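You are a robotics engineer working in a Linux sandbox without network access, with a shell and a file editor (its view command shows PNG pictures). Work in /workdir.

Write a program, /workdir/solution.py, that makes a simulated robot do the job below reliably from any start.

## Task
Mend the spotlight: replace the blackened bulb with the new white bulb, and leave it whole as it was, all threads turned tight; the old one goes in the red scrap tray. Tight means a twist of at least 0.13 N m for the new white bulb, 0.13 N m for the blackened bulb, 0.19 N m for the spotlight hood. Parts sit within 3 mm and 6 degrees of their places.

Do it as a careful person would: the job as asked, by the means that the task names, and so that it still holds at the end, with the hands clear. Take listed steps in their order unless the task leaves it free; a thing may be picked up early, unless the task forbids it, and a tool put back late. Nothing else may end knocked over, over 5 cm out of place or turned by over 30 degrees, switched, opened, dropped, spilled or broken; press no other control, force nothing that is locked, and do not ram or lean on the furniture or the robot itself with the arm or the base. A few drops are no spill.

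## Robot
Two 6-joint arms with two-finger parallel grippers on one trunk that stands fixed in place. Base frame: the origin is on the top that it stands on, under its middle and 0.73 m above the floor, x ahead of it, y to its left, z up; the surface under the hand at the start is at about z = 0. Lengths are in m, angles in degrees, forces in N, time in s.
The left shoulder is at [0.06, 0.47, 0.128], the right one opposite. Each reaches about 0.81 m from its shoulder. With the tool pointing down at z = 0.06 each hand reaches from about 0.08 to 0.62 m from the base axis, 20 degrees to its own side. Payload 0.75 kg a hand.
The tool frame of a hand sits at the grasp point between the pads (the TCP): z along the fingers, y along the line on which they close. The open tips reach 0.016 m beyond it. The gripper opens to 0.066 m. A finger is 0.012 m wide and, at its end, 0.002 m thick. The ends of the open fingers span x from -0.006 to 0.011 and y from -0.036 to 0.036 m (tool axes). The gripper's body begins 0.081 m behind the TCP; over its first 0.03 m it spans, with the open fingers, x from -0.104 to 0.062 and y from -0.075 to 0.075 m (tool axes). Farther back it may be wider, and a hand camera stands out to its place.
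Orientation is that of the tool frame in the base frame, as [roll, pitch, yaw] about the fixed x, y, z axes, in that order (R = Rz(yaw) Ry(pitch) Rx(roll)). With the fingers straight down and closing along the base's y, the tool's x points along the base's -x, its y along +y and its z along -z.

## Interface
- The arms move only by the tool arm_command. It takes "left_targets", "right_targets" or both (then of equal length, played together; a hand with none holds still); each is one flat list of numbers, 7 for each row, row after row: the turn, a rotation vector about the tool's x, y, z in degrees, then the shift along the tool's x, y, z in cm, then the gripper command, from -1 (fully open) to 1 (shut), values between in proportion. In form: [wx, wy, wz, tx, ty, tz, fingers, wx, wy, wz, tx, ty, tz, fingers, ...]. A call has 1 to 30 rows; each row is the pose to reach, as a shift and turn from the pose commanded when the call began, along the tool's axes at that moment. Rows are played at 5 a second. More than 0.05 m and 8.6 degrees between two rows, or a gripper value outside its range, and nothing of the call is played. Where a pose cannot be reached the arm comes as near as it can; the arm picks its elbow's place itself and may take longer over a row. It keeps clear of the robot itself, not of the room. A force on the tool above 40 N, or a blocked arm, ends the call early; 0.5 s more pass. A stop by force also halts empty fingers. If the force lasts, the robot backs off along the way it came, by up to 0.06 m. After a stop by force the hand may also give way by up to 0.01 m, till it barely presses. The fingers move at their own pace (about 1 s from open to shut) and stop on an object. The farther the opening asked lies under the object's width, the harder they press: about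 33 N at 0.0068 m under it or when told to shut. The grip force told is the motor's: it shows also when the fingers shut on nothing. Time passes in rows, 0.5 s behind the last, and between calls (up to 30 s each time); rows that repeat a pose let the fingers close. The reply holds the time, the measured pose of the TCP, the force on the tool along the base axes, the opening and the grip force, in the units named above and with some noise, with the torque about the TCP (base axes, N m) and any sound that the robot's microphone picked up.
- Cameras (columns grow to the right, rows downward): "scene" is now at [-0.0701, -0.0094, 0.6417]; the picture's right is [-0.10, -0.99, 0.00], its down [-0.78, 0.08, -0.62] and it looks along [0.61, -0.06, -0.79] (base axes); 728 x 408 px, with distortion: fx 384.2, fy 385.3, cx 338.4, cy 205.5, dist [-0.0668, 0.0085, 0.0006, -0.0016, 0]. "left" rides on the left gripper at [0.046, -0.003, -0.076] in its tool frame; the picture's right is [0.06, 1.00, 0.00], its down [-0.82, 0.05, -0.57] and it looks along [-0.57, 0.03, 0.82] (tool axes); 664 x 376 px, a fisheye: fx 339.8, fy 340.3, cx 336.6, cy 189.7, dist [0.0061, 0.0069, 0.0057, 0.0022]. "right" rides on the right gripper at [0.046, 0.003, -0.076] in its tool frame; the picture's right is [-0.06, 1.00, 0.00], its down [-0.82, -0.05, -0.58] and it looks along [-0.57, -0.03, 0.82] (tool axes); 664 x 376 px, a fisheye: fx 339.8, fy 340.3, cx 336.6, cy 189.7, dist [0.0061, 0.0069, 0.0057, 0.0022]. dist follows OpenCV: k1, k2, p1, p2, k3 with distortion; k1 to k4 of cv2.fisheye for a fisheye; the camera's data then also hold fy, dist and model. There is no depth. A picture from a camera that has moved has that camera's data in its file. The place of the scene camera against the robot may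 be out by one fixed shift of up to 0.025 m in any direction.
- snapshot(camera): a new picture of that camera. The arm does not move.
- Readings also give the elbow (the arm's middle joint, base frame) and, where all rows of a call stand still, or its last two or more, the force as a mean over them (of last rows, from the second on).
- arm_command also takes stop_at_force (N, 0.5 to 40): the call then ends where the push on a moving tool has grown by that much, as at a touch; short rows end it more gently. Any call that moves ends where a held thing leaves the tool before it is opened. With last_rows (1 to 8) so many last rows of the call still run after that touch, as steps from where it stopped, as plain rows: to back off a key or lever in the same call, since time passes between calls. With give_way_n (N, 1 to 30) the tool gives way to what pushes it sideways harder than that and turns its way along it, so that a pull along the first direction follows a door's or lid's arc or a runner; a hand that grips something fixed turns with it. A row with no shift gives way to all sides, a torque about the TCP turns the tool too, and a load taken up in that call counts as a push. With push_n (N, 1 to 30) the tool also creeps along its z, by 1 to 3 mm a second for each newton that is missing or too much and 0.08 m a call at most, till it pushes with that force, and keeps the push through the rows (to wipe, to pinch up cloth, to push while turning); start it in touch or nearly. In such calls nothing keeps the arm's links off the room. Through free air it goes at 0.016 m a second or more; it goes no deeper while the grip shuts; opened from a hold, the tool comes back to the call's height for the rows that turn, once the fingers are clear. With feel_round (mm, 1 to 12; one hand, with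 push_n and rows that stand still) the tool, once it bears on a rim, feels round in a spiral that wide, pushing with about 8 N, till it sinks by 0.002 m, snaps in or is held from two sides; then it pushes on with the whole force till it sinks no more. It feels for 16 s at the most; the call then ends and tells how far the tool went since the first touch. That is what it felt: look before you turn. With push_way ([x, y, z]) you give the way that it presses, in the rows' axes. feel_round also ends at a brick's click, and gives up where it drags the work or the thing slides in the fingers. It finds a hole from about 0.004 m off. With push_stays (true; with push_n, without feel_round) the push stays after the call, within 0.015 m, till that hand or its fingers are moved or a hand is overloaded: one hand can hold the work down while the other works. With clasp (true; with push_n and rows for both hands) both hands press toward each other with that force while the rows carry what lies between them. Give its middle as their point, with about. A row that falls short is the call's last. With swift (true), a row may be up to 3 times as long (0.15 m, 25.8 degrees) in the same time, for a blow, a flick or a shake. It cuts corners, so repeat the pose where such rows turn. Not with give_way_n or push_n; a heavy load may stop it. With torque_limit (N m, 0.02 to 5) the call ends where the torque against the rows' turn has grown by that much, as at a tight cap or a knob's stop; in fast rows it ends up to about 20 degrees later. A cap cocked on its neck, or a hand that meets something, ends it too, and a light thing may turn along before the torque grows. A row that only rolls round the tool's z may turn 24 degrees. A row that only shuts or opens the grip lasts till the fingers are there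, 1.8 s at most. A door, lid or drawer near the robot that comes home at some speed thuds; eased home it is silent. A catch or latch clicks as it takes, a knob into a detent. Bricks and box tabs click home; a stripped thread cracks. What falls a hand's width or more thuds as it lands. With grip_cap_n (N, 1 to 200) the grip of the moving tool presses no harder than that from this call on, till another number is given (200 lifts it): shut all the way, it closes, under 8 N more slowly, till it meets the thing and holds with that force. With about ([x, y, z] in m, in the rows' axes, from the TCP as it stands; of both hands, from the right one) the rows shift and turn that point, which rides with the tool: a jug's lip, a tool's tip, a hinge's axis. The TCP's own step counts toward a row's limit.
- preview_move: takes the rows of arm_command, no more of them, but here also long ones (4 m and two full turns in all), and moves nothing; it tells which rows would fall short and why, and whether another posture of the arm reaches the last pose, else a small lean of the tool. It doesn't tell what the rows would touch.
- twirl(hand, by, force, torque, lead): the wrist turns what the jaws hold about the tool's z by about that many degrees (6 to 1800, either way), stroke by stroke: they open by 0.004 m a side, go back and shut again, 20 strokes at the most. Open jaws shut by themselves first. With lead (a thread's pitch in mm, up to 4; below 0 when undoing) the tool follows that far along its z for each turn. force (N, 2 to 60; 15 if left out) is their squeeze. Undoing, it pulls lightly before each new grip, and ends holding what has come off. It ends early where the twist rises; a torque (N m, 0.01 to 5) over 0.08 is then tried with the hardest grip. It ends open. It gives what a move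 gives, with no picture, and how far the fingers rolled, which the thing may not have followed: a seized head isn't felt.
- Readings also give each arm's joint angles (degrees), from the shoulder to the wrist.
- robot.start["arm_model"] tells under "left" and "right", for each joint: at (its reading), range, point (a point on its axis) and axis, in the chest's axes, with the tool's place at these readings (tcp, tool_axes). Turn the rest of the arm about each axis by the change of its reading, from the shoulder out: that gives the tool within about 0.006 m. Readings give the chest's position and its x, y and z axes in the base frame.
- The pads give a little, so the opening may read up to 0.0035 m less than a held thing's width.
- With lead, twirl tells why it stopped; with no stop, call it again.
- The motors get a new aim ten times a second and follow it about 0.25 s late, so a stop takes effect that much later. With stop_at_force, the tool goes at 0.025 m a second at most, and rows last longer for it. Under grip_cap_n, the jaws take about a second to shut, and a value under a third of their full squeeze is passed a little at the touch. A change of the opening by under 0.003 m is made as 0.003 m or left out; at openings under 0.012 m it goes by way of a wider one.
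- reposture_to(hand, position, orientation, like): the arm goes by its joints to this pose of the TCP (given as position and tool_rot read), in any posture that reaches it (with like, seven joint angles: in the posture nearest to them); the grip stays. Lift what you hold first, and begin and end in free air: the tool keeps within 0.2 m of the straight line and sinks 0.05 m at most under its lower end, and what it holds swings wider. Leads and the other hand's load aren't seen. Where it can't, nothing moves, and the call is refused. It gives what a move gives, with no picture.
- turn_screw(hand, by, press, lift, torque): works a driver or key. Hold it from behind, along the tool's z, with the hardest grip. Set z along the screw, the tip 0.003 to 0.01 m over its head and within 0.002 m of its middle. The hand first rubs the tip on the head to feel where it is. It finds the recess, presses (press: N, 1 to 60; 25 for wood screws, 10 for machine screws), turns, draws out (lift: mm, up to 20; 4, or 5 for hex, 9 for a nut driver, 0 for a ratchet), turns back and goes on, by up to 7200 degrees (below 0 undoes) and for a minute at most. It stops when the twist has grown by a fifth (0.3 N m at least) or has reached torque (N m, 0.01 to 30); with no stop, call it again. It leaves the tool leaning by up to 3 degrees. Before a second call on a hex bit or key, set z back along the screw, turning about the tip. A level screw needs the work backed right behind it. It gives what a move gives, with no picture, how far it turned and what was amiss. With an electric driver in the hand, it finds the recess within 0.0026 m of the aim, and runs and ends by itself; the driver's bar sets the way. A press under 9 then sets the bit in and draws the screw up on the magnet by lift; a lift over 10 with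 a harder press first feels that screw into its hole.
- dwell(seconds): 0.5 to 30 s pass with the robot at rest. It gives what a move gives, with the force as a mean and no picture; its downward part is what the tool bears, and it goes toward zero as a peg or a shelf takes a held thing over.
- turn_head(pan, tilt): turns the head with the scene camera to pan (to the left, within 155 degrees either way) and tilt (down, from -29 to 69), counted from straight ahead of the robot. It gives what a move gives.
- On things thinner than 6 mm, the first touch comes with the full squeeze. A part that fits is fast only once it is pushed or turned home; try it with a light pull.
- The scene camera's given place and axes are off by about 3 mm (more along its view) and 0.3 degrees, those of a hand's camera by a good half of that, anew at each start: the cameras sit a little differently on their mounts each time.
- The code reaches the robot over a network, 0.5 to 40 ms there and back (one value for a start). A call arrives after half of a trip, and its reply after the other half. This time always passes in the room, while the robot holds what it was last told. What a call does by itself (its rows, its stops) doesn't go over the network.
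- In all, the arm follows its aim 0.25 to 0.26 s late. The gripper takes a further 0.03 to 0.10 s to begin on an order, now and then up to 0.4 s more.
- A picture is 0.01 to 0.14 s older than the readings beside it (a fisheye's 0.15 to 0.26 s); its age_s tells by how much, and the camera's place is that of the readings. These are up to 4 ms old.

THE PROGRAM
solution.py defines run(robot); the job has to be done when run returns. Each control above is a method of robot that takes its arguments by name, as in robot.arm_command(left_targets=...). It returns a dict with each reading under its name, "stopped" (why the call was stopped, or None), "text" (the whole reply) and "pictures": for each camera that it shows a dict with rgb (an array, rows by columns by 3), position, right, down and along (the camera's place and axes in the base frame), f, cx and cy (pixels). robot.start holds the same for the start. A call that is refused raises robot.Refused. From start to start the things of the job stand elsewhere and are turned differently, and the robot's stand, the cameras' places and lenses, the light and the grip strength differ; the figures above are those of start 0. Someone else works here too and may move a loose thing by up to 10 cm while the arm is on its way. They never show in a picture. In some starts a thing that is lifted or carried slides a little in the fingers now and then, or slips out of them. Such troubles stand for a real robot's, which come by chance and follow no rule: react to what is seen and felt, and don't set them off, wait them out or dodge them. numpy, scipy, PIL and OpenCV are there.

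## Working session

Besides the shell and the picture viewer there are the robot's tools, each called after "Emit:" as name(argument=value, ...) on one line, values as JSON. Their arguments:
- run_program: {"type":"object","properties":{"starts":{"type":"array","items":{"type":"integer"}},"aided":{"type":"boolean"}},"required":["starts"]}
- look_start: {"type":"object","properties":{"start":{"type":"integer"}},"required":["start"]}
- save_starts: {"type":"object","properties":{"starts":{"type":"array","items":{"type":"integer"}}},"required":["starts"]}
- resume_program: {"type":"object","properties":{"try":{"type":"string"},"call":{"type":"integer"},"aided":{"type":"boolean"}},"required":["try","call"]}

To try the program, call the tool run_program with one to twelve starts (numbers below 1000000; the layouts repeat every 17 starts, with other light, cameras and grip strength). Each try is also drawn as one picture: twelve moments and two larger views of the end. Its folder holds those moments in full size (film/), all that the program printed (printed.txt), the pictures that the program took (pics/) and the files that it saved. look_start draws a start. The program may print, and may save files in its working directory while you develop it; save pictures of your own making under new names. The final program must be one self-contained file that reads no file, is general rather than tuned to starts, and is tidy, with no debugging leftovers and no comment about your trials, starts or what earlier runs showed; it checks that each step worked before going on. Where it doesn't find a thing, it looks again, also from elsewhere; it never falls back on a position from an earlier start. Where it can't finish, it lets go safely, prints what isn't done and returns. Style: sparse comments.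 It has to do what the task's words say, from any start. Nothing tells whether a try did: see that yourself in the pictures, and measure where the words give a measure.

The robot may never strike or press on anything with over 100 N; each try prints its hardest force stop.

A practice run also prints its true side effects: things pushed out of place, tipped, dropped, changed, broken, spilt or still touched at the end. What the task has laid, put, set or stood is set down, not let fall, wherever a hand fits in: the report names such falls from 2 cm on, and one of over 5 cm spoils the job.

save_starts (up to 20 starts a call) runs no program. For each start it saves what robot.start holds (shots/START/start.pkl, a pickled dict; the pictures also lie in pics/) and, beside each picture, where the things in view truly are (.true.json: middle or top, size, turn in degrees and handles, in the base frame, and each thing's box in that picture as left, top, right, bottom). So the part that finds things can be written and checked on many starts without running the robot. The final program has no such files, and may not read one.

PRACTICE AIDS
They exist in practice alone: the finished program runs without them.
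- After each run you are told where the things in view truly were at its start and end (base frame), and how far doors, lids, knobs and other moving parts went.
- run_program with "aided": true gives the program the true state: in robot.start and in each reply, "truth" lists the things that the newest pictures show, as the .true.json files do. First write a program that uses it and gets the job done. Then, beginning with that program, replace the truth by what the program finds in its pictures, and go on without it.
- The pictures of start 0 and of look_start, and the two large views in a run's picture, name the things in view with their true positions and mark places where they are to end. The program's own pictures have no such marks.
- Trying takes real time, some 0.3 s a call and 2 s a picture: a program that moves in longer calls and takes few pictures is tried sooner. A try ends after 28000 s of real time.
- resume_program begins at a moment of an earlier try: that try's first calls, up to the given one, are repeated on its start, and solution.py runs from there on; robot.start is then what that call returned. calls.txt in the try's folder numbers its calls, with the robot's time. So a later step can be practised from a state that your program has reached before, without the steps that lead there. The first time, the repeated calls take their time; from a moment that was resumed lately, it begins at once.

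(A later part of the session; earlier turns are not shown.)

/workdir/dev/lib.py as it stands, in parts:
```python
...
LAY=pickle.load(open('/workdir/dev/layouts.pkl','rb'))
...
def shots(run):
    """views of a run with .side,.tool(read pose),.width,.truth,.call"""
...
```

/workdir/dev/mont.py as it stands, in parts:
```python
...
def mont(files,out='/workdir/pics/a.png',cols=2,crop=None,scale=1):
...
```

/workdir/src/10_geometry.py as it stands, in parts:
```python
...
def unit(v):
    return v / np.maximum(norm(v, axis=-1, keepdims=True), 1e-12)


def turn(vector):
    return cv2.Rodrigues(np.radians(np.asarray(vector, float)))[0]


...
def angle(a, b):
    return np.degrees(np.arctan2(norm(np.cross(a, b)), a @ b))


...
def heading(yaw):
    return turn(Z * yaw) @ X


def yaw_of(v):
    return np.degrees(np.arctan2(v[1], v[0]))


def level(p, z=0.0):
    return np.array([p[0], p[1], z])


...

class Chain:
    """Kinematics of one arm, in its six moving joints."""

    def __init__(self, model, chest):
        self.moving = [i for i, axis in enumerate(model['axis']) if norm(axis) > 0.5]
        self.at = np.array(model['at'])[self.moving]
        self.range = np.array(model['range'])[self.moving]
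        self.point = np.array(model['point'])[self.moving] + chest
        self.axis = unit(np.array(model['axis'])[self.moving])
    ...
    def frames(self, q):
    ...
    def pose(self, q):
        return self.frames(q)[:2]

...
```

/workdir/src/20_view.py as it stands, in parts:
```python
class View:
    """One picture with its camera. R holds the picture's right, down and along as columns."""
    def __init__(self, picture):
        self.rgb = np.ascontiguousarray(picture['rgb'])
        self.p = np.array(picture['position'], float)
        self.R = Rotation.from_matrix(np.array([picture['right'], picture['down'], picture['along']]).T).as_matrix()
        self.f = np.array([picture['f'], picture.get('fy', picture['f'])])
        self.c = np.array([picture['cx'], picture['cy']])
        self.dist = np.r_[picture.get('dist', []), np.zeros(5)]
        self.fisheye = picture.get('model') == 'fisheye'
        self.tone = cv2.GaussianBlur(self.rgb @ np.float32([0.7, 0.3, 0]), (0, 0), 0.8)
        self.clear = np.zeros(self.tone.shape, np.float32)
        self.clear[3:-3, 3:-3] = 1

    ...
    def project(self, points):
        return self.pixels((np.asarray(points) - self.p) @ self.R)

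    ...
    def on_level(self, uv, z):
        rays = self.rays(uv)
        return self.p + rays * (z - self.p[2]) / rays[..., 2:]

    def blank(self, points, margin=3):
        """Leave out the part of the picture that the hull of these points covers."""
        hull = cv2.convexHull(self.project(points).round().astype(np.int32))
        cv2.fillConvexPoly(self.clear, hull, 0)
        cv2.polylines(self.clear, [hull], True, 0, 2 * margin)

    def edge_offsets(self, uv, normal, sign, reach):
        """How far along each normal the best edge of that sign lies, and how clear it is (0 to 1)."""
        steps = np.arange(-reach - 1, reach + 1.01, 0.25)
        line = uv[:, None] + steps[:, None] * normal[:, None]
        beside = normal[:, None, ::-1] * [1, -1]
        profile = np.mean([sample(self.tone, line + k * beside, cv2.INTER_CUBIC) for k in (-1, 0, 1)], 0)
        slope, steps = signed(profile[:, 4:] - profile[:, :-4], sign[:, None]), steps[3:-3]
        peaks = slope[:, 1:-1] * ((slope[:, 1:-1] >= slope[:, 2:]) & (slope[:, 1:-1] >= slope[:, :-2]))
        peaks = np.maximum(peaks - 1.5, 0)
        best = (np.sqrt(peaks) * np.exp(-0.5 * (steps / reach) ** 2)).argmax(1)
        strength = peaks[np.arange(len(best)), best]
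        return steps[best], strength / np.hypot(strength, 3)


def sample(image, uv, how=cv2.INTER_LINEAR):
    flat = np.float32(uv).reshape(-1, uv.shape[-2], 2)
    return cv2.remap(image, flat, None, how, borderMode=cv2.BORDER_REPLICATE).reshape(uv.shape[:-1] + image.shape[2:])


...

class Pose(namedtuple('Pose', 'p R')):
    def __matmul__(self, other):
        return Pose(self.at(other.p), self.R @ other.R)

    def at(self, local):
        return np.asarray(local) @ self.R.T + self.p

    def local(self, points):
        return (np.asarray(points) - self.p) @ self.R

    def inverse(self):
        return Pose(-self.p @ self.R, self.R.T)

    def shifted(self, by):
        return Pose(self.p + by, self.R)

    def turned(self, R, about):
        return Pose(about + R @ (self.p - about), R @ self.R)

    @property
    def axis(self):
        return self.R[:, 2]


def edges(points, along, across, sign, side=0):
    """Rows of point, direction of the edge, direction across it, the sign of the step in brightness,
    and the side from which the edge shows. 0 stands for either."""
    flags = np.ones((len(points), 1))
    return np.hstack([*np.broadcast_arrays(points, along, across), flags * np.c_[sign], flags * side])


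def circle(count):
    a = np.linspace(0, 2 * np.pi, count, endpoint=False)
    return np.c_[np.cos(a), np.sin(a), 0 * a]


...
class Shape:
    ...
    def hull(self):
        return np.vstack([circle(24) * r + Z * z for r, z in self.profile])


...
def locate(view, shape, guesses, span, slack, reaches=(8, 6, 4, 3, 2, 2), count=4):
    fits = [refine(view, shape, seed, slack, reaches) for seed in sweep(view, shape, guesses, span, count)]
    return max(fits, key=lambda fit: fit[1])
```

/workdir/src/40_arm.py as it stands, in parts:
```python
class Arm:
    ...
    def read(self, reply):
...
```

```bash
cd /workdir && python3 - <<'E'
p='src/20_view.py'; s=open(p).read()
# move Pose to geometry
a=s.index('class Pose('); b=s.index('def edges(')
pose=s[a:b]; s=s[:a]+s[b:]
open(p,'w').write(s)
p='src/10_geometry.py'; s=open(p).read()
s=s.replace('class Chain:',pose+'class Chain:')
s=s.replace("return self.frames(q)[:2]","return Pose(*self.frames(q)[:2])")
open(p,'w').write(s)
E
cat > src/35_survey.py <<'E'


def lying(head, yaw):
    """A bulb on its side, with the middle of its cap at head."""
    R = turn(Z * yaw) @ turn(Y * 73)
    return Pose(head - 0.055 * R[:, 2], R)


def standing(p, yaw=0.0):
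    return Pose(np.array(p, float), turn(Z * yaw))


def block(x0, x1, half, height):
    return np.array([(x, y, z) for x in (x0, x1) for y in (-half, half) for z in (0, height)])


PLATE_BLOCK = block(-0.05, 0.14, 0.08, 0.009)
FOOT_BLOCK = block(0.045, 0.12, 0.064, 0.04)
TRAY_BLOCK = block(-0.07, 0.07, 0.06, 0.03)
CELL = 0.005
GRID = np.stack(np.meshgrid(np.arange(-0.1, 0.7, CELL), np.arange(-0.8, 0.8, CELL), 0.0, indexing='ij'), -1)[:, :, 0]


def in_grid(values, points):
    index = np.clip(np.round((points[..., :2] - GRID[0, 0, :2]) / CELL), 0, np.array(values.shape) - 1).astype(int)
    return values[index[..., 0], index[..., 1]]


def blobs(mask, least, most):
    count, labels, stats, _ = cv2.connectedComponentsWithStats(mask.astype(np.uint8))
    return [np.argwhere(labels == i)[:, ::-1] for i in range(1, count) if least <= stats[i, cv2.CC_STAT_AREA] <= most]


def best_of(fits, least):
    pose, score = max(fits, key=lambda fit: fit[1], default=(None, 0))
    log('best_of', sorted(np.round([f[1] for f in fits], 2))[::-1][:3])  # DEV
    return pose if score > least else None


class Survey:
    """The table as the head camera shows it."""

    def __init__(self, view):
        self.view = view
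        colour = np.log(cv2.GaussianBlur(np.float32(view.rgb), (0, 0), 1.5) + 4)
        middle = GRID[(np.abs(GRID[..., 0] - 0.25) < 0.17) & (np.abs(GRID[..., 1]) < 0.35)]
        colour -= np.median(sample(colour, view.project(middle)), 0)
        self.light = colour.mean(2)
        self.red, self.blue = colour[..., 0] - colour[..., 1], colour[..., 2] - colour[..., 1]
        self.grey = (np.abs(self.red) < 0.12) & (np.abs(self.blue) < 0.12)
        plain = ndimage.binary_opening(self.grey & (self.light > -0.8) & (np.hypot(*np.gradient(self.light)) < 0.018),
                                       iterations=3)
        labels = ndimage.label(plain)[0]
        self.bare = plain & (np.bincount(labels.ravel()) > 5000)[labels]

    def places(self, mask, least, most, z):
        found = [self.view.on_level(blob.mean(0), z) for blob in blobs(mask & (self.view.clear > 0), least, most)]
        return [p for p in found if -0.03 < p[0] < 0.58 and abs(p[1]) < 0.7]

    def lamp(self, shape):
        bluish = np.float32((self.blue - self.red > 0.08) & (self.light > -1.1))
        share = cv2.blur(sample(bluish * self.view.clear, self.view.project(GRID)), (31, 31))
        fits = []
        for middle in GRID[(share == ndimage.maximum_filter(share, 31)) & (share > 0.15)][:8]:
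            guesses = [standing(middle - 0.045 * heading(yaw), yaw) for yaw in range(0, 360, 10)]
            fits.append(locate(self.view, shape, guesses, 0.045, (0.03, 3)))
        return best_of(fits, 0.5)

    def tray_pixels(self):
        return max(blobs((self.red > 0.5) & (self.blue > -0.25), 300, np.inf), key=len, default=np.zeros((0, 2)))

    def tray(self):
        pixels = self.tray_pixels()
        if len(pixels) == 0:
            return None
        middle, sides, yaw = cv2.minAreaRect(np.float32(self.view.on_level(pixels, 0.015)[:, :2]))
        log('tray', np.round(sides, 3))  # DEV
        return standing(level(middle), yaw + 90 * (sides[1] > sides[0])) if min(sides) > 0.1 else None

    def holder(self):
        tops = self.places((self.red > 0.15) & (self.blue < -0.25), 80, 1500, 0.03)
        return best_of([locate(self.view, HOLDER, [standing(level(p))], 0.01, (0.003, 1), (3, 2, 2)) for p in tops], 0.6)

    def thing(self, shape):
        """Look for a loose part wherever the picture has not been blanked."""
        view = self.view
        busy = ndimage.binary_opening(~self.bare & (view.clear > 0), iterations=4)
        places = self.places(busy, 150, 5000, 0.02)
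        if shape is NEW_BULB:
            weight = cv2.GaussianBlur(np.float32(self.bare), (0, 0), 30) + 1e-6
            table = cv2.GaussianBlur(self.light * self.bare, (0, 0), 30) / weight
            places = self.places(ndimage.binary_opening(self.grey & (self.light > table + 0.1)), 30, 900, 0.025)
        fits = []
        for p in places:
            if shape.outline:
                guesses = [lying(level(p, 0.025), yaw) for yaw in range(0, 360, 15)] + [standing(level(p, 0.008))]
                fit = locate(view, shape, guesses, 0.015 if shape is NEW_BULB else 0.04, (0.002, 8), (3, 2, 2), 6)
            else:
                fit = locate(view, shape, [standing(level(p))], 0.03, (0.002, 1), (3, 2, 2))
            fits.append(fit)
        return best_of(fits, 0.5)

    def heights(self):
        """How high the things may stand that are neither bare table nor blanked as known."""
        unknown = sample(np.float32(~self.bare) * self.view.clear, self.view.project(GRID)) > 0.5
        return 3 * CELL * ndimage.distance_transform_edt(ndimage.binary_opening(unknown, iterations=3))

    def room(self):
        """The distance from each place on the table to the nearest thing."""
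        bare = sample(np.float32(self.bare) * self.view.clear, self.view.project(GRID)) > 0.5
        return CELL * ndimage.distance_transform_edt(bare)
E
cat >> dev/lib.py <<'E'
def log(*a): print('  ',*a,end=';')
E
cat > dev/b7.py <<'E'
from lib import *
np.set_printoptions(legacy='1.25')
out=[]
V=[(s,shots(f'015_start{s}')[2]) for s in (1,3,4,7,8,9,11,12,14,15)]+[(s,View(pickle.load(open(f'/workdir/shots/{s}/start.pkl','rb'))['pictures']['scene'])) for s in (0,2,5,6,10,13,16,20,21,24,25,26,28,32)]
for s,v in V:
    t=time.time(); T=LAY[s%17]; S=Survey(v); print(s,end=' ')
    lamp=S.lamp(WHOLE_LAMP)
    if lamp is None: print('NO LAMP'); continue
    sh=level(T['spotlight hood']['centre'])-lamp.p; print('shift',(sh*1000).round(),round(yaw_of(lamp.R[:,0])-90-T['swivel spotlight']['yaw'],1),round(angle(lamp.axis,Z),1),end=' ')
    v.p=v.p+sh; lamp=lamp.shifted(sh)
    tray=S.tray(); h=S.holder()
    for P in (PLATE_BLOCK,FOOT_BLOCK,WHOLE_LAMP.hull())[1:]: v.blank(lamp.at(P))
    b=S.thing(NEW_BULB)
    e=lambda P,n,z=0: None if P is None else (1000*(P.at(Z*z)-T[n]['centre'])).round()
    print(e(tray,'red scrap tray',.015),e(h,'bulb board',.015),e(b,'new white bulb',.032),b and (round(yaw_of(b.axis)),round(angle(b.axis,Z))),round(time.time()-t,1))
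    v.blank(lamp.at(PLATE_BLOCK),6); v.blank(tray.at(TRAY_BLOCK),6); v.blank(h.at(circle(16)*.066),6)
    if b: v.blank(b.at(NEW_BULB.hull()),6)
    if len(out)<10:
        im=sample(v.rgb,v.project(GRID)).astype(float); im[...,0]+=np.minimum(S.heights()*2000,120); im[...,1]+=60*(S.room()>.05); out.append(np.clip(im,0,255).astype(np.uint8)[::-1,::-1])
mont(out,cols=4,scale=1.4)
E
cd dev && python3 b7.py
```

```text
1    best_of [0.44, 0.43, 0.43];NO LAMP
3    best_of [0.4, 0.39, 0.36];NO LAMP
4    best_of [0.39, 0.39, 0.39];NO LAMP
7    best_of [0.81, 0.44, 0.34];shift [ -3. -17.  -6.] 0.1 0.4    tray [0.132 0.146];   best_of [0.98, 0.15];   best_of [0.69, 0.56, 0.09];[2. 3. 0.] [-1.  1. -0.] [-0. -5. -6.] (149, 72) 2.5
8    best_of [0.33, 0.3, 0.29];NO LAMP
9    best_of [0.33, 0.33, 0.33];NO LAMP
11    best_of [0.29, 0.25, 0.24];NO LAMP
12    best_of [0.82, 0.35, 0.35];shift [-3.  9. -0.] -0.3 0.4    tray [0.142 0.13 ];   best_of [0.98, 0.13];   best_of [0.84, 0.6, 0.48];[2. 1. 0.] [-1.  2.  0.] [ 3. -3. -7.] (64, 63) 4.3
14    best_of [0.81, 0.28, 0.25];shift [ 8.  6. -3.] 1.4 0.8    tray [0.129 0.146];   best_of [0.99, 0.1];   best_of [0.78, 0.49, 0.42];[ 1.  3. -0.] [-1. -0. -0.] [-0. -1.  1.] (31, 71) 1.9
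15    best_of [0.38, 0.38, 0.32];NO LAMP
0    best_of [0.84, 0.15];shift [  1. -18.  -3.] 0.0 0.6    tray [0.147 0.128];   best_of [0.99, 0.18, 0.16];   best_of [0.69, 0.59, 0.59];[3. 4. 0.] [-3.  0.  1.] [0. 1. 1.] (12, 76) 1.7
2    best_of [0.2, 0.19, 0.14];NO LAMP
5    best_of [0.26, 0.26, 0.26];NO LAMP
6    best_of [0.34, 0.34, 0.33];NO LAMP
10    best_of [0.87, 0.32, 0.24];shift [-16.  -1.  -4.] -0.7 0.3    tray [0.152 0.126];   best_of [0.99, 0.34, 0.29];   best_of [0.54, 0.49, 0.49];[3. 2. 0.] [-1. -0.  0.] [358. 444.   2.] (92, 76) 4.6
13    best_of [0.25, 0.25, 0.24];NO LAMP
16    best_of [0.33, 0.22, 0.2];NO LAMP
20    best_of [0.27, 0.26, 0.26];NO LAMP
21    best_of [0.82, 0.3, 0.23];shift [ -3. -13.  -7.] -0.2 0.8    tray [0.132 0.15 ];   best_of [0.99];   best_of [0.67, 0.63, 0.49];Traceback (most recent call last):
  File "/workdir/dev/b7.py", line 15, in <module>
    print(e(tray,'red scrap tray',.015),e(h,'bulb board',.015),e(b,'new white bulb',.032),b and (round(yaw_of(b.axis)),round(angle(b.axis,Z))),round(time.time()-t,1))
                                        ~^^^^^^^^^^^^^^^^^^^^^
  File "/workdir/dev/b7.py", line 14, in <lambda>
    e=lambda P,n,z=0: None if P is None else (1000*(P.at(Z*z)-T[n]['centre'])).round()
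                                                              ~^^^
KeyError: 'bulb board'
```

View /workdir/pics/a.png

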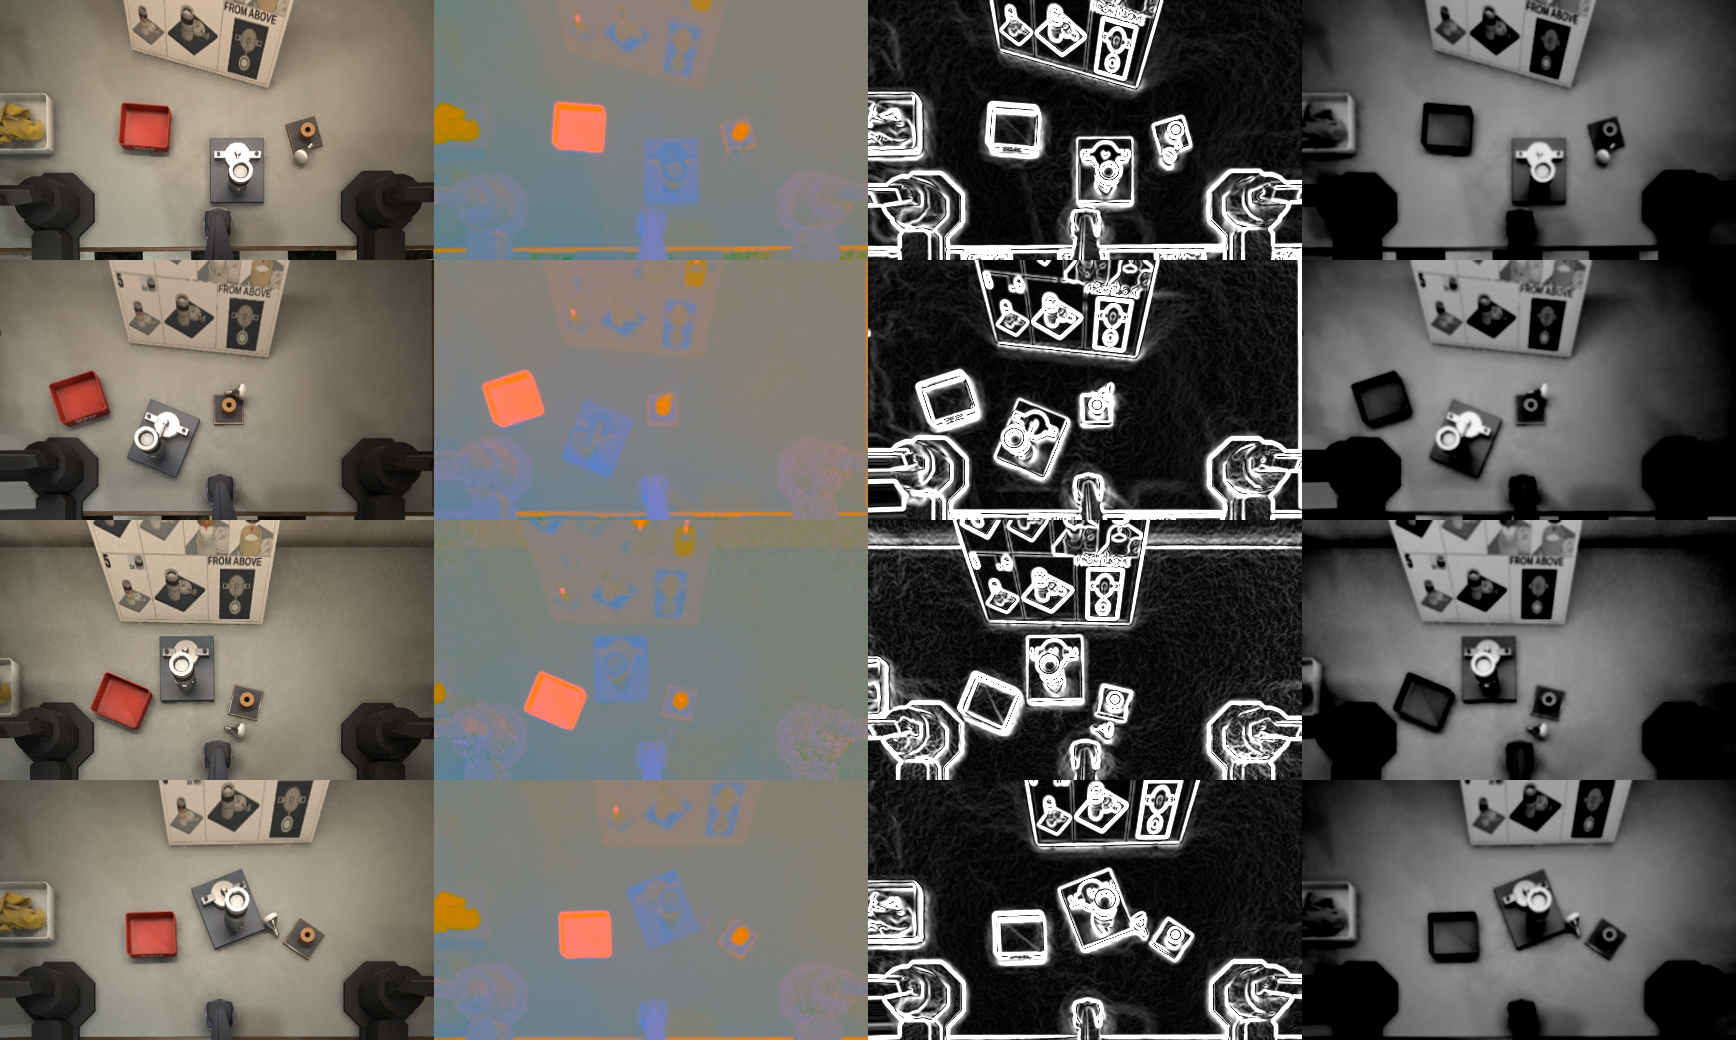

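```bash
cd /workdir && python3 - <<'E'
p='src/20_view.py'; s=open(p).read()
s=s.replace('''        self.clear = np.zeros(''','''        self.gradient = np.dstack(np.gradient(self.tone)[::-1])
        self.clear = np.zeros(''')
s=s.replace('''        return steps[best], strength / np.hypot(strength, 3)''','''        facing = (unit(sample(self.gradient, uv + steps[best, None] * normal)) * normal).sum(1)
        return steps[best], strength / np.hypot(strength, 3) * facing ** 4''')
open(p,'w').write(s)
p='src/35_survey.py'; s=open(p).read()
s=s.replace('''        share = cv2.blur(sample(bluish * self.view.clear, self.view.project(GRID)), (31, 31))
        fits = []
        for middle in GRID[(share == ndimage.maximum_filter(share, 31)) & (share > 0.15)][:8]:''','''        share = cv2.GaussianBlur(sample(bluish * self.view.clear, self.view.project(GRID)), (0, 0), 0.045 / CELL)
        peaks = (share == ndimage.maximum_filter(share, 9)) & (share > 0.1)
        fits = []
        for middle in GRID[peaks][np.argsort(-share[peaks])[:3]]:''').replace("guesses, 0.045, (0.03, 3)","guesses, 0.08, (0.03, 3)")
open(p,'w').write(s)
p='dev/b7.py'; s=open(p).read()
s=s.replace("None if P is None else","None if P is None or n not in T else")
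open(p,'w').write(s)
E
cd dev && python3 b7.py | sed 's/ *best_of//g; s/ *tray//'
```

```text
1 [0.79, 0.27, 0.25];shift [-22.   1.  -1.] 0.7 1.0 [0.147 0.132]; [0.99, 0.24, 0.1]; [0.47, 0.38, 0.33];[0. 4. 0.] [-0.  0.  0.] None None 1.8
3 [0.83, 0.34, 0.21];shift [ 9. 17. -7.] -0.8 0.3 [0.129 0.142]; [0.92, 0.09]; [0.64, 0.36, 0.32];[1. 3. 0.] [-2. -1.  0.] [ 3. -4. -5.] (31, 72) 1.8
4 [0.79, 0.36, 0.34];shift [-5.  8.  5.] -0.1 0.3 [0.135 0.148]; [0.97, 0.04]; [0.64, 0.5, 0.43];[1. 2. 0.] None [ 72. 752.  -4.] (-104, 74) 2.0
7 [0.78, 0.78, 0.25];shift [ -4. -18.  -5.] -0.0 0.5 [0.132 0.146]; [0.98, 0.08]; [0.55, 0.27, 0.04];[2. 3. 0.] [-1.  0. -0.] [ 0. -5. -6.] (149, 72) 1.7
8 [0.74, 0.26, 0.22];shift [ 5. -9. -3.] 0.2 0.2 [0.13  0.141]; [0.97, 0.11]; [0.55, 0.35, 0.29];[ 2.  2. -0.] [-0.  1. -0.] [ 1. -2. -4.] (-104, 75) 1.8
9 [0.81, 0.14, 0.09];shift [12.  1. -3.] -0.6 0.4 [0.151 0.122]; [0.98, 0.11]; [0.5, 0.49, 0.35];[1. 2. 0.] [-1. -0.  0.] None None 1.9
11 [0.76, 0.44, 0.25];shift [-18.   4.  -8.] -0.1 0.4 [0.133 0.145]; [0.97, 0.31, 0.26]; [0.66, 0.25, 0.17];[2. 2. 0.] [-1. -0.  1.] [ 2. -1. -5.] (55, 72) 1.8
12 [0.79, 0.27, 0.15];shift [-3.  9.  0.] -0.3 0.4 [0.142 0.13 ]; [0.98, 0.1]; [0.71, 0.38, 0.35];[2. 1. 0.] [-1.  1.  0.] [ 3. -4. -7.] (64, 63) 1.9
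14 [0.77, 0.36, 0.19];shift [10.  6. -6.] 0.3 0.4 [0.128 0.145]; [0.98, 0.06]; [0.61, 0.44, 0.34];[2. 2. 0.] [-0.  0. -0.] [ 0. -1.  1.] (30, 71) 1.9
15 [0.75, 0.47, 0.23];shift [-21.  -6.  -7.] 0.3 0.6 [0.149 0.126]; [0.97, 0.22]; [0.53, 0.41, 0.35];[3. 2. 0.] [ 0.  1. -1.] [27. 27. -1.] (-151, 73) 1.8
0 [0.81, 0.36, 0.1];shift [  2. -18.  -4.] -0.4 0.7 [0.147 0.127]; [0.98, 0.08, 0.08]; [0.58, 0.39, 0.39];[4. 3. 0.] [-3.  0.  1.] [1. 1. 1.] (12, 76) 1.7
2 [0.74, 0.17, 0.16];shift [-19.   8.  -3.] 0.2 0.5 [0.131 0.14 ]; [0.97, 0.33, 0.33]; [0.42, 0.38, 0.36];[ 1.  0. -0.] [-1. -0.  0.] None None 2.0
5 [0.78, 0.22, 0.12];shift [17. -8. -3.] 0.3 0.2 [0.132 0.141]; [0.98, 0.32, 0.28]; [0.5, 0.47, 0.43];[1. 2. 0.] [ 0.  0. -0.] [0. 2. 2.] (-18, 71) 1.8
6 [0.21, 0.21, 0.16];NO LAMP
10 [0.84, 0.18, 0.16];shift [-16.  -1.  -4.] -0.8 0.3 [0.152 0.126]; [0.98, 0.25, 0.2]; [0.4, 0.32, 0.3];[3. 2. 0.] [-1. -0.  0.] None None 1.9
13 [0.84, 0.21, 0.13];shift [ 3. 11.  1.] 0.3 0.4 [0.134 0.142]; [0.98, 0.37, 0.28]; [0.46, 0.44, 0.37];[1. 3. 0.] [-2. -1. -0.] None None 2.3
16 [0.76, 0.16, 0.13];shift [ 4. 14. -4.] 0.4 0.3 [0.132 0.144]; [0.98, 0.06]; [0.58, 0.42, 0.32];[2. 2. 0.] [-0.  0.  0.] [-1.  1.  2.] (-15, 71) 2.0
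20 [0.84, 0.22, 0.09];shift [-16.  -1.  -5.] -0.1 0.3 [0.129 0.141]; [0.91, 0.18]; [0.62, 0.32, 0.31];[0. 3. 0.] [-1. -1. -1.] [ 5. -4. -6.] (32, 72) 1.9
21 [0.79, 0.43, 0.14];shift [ -3. -14.  -7.] -0.1 0.8 [0.132 0.15 ]; [0.98]; [0.46, 0.45, 0.39];[ 2.  2. -0.] None None None 1.8
24 [0.8, 0.4, 0.17];shift [-15.  -3. -11.] 0.3 0.5 [0.132 0.146]; [0.99, 0.21, 0.06]; [0.62, 0.35];[1. 3. 0.] [-0. -0. -0.] [ 2.  0. -6.] (164, 72) 1.4
25 [0.78, 0.46, 0.13];shift [-18. -16.  -4.] 0.1 0.8 [0.131 0.141]; [0.99, 0.28, 0.24]; [0.56, 0.41, 0.38];[1. 2. 0.] [ 0. -1. -1.] [ 0. -2. -4.] (-103, 74) 1.9
26 [0.21, 0.12, 0.12];NO LAMP
28 [0.45, 0.16, 0.13];NO LAMP
32 [0.76, 0.41, 0.18];shift [16.  8. -8.] 0.3 0.3 [0.149 0.125]; [0.97, 0.21]; [0.57, 0.43, 0.37];[3. 2. 0.] [ 0. -1. -1.] [ 4. -3. -4.] (88, 67) 1.8
```

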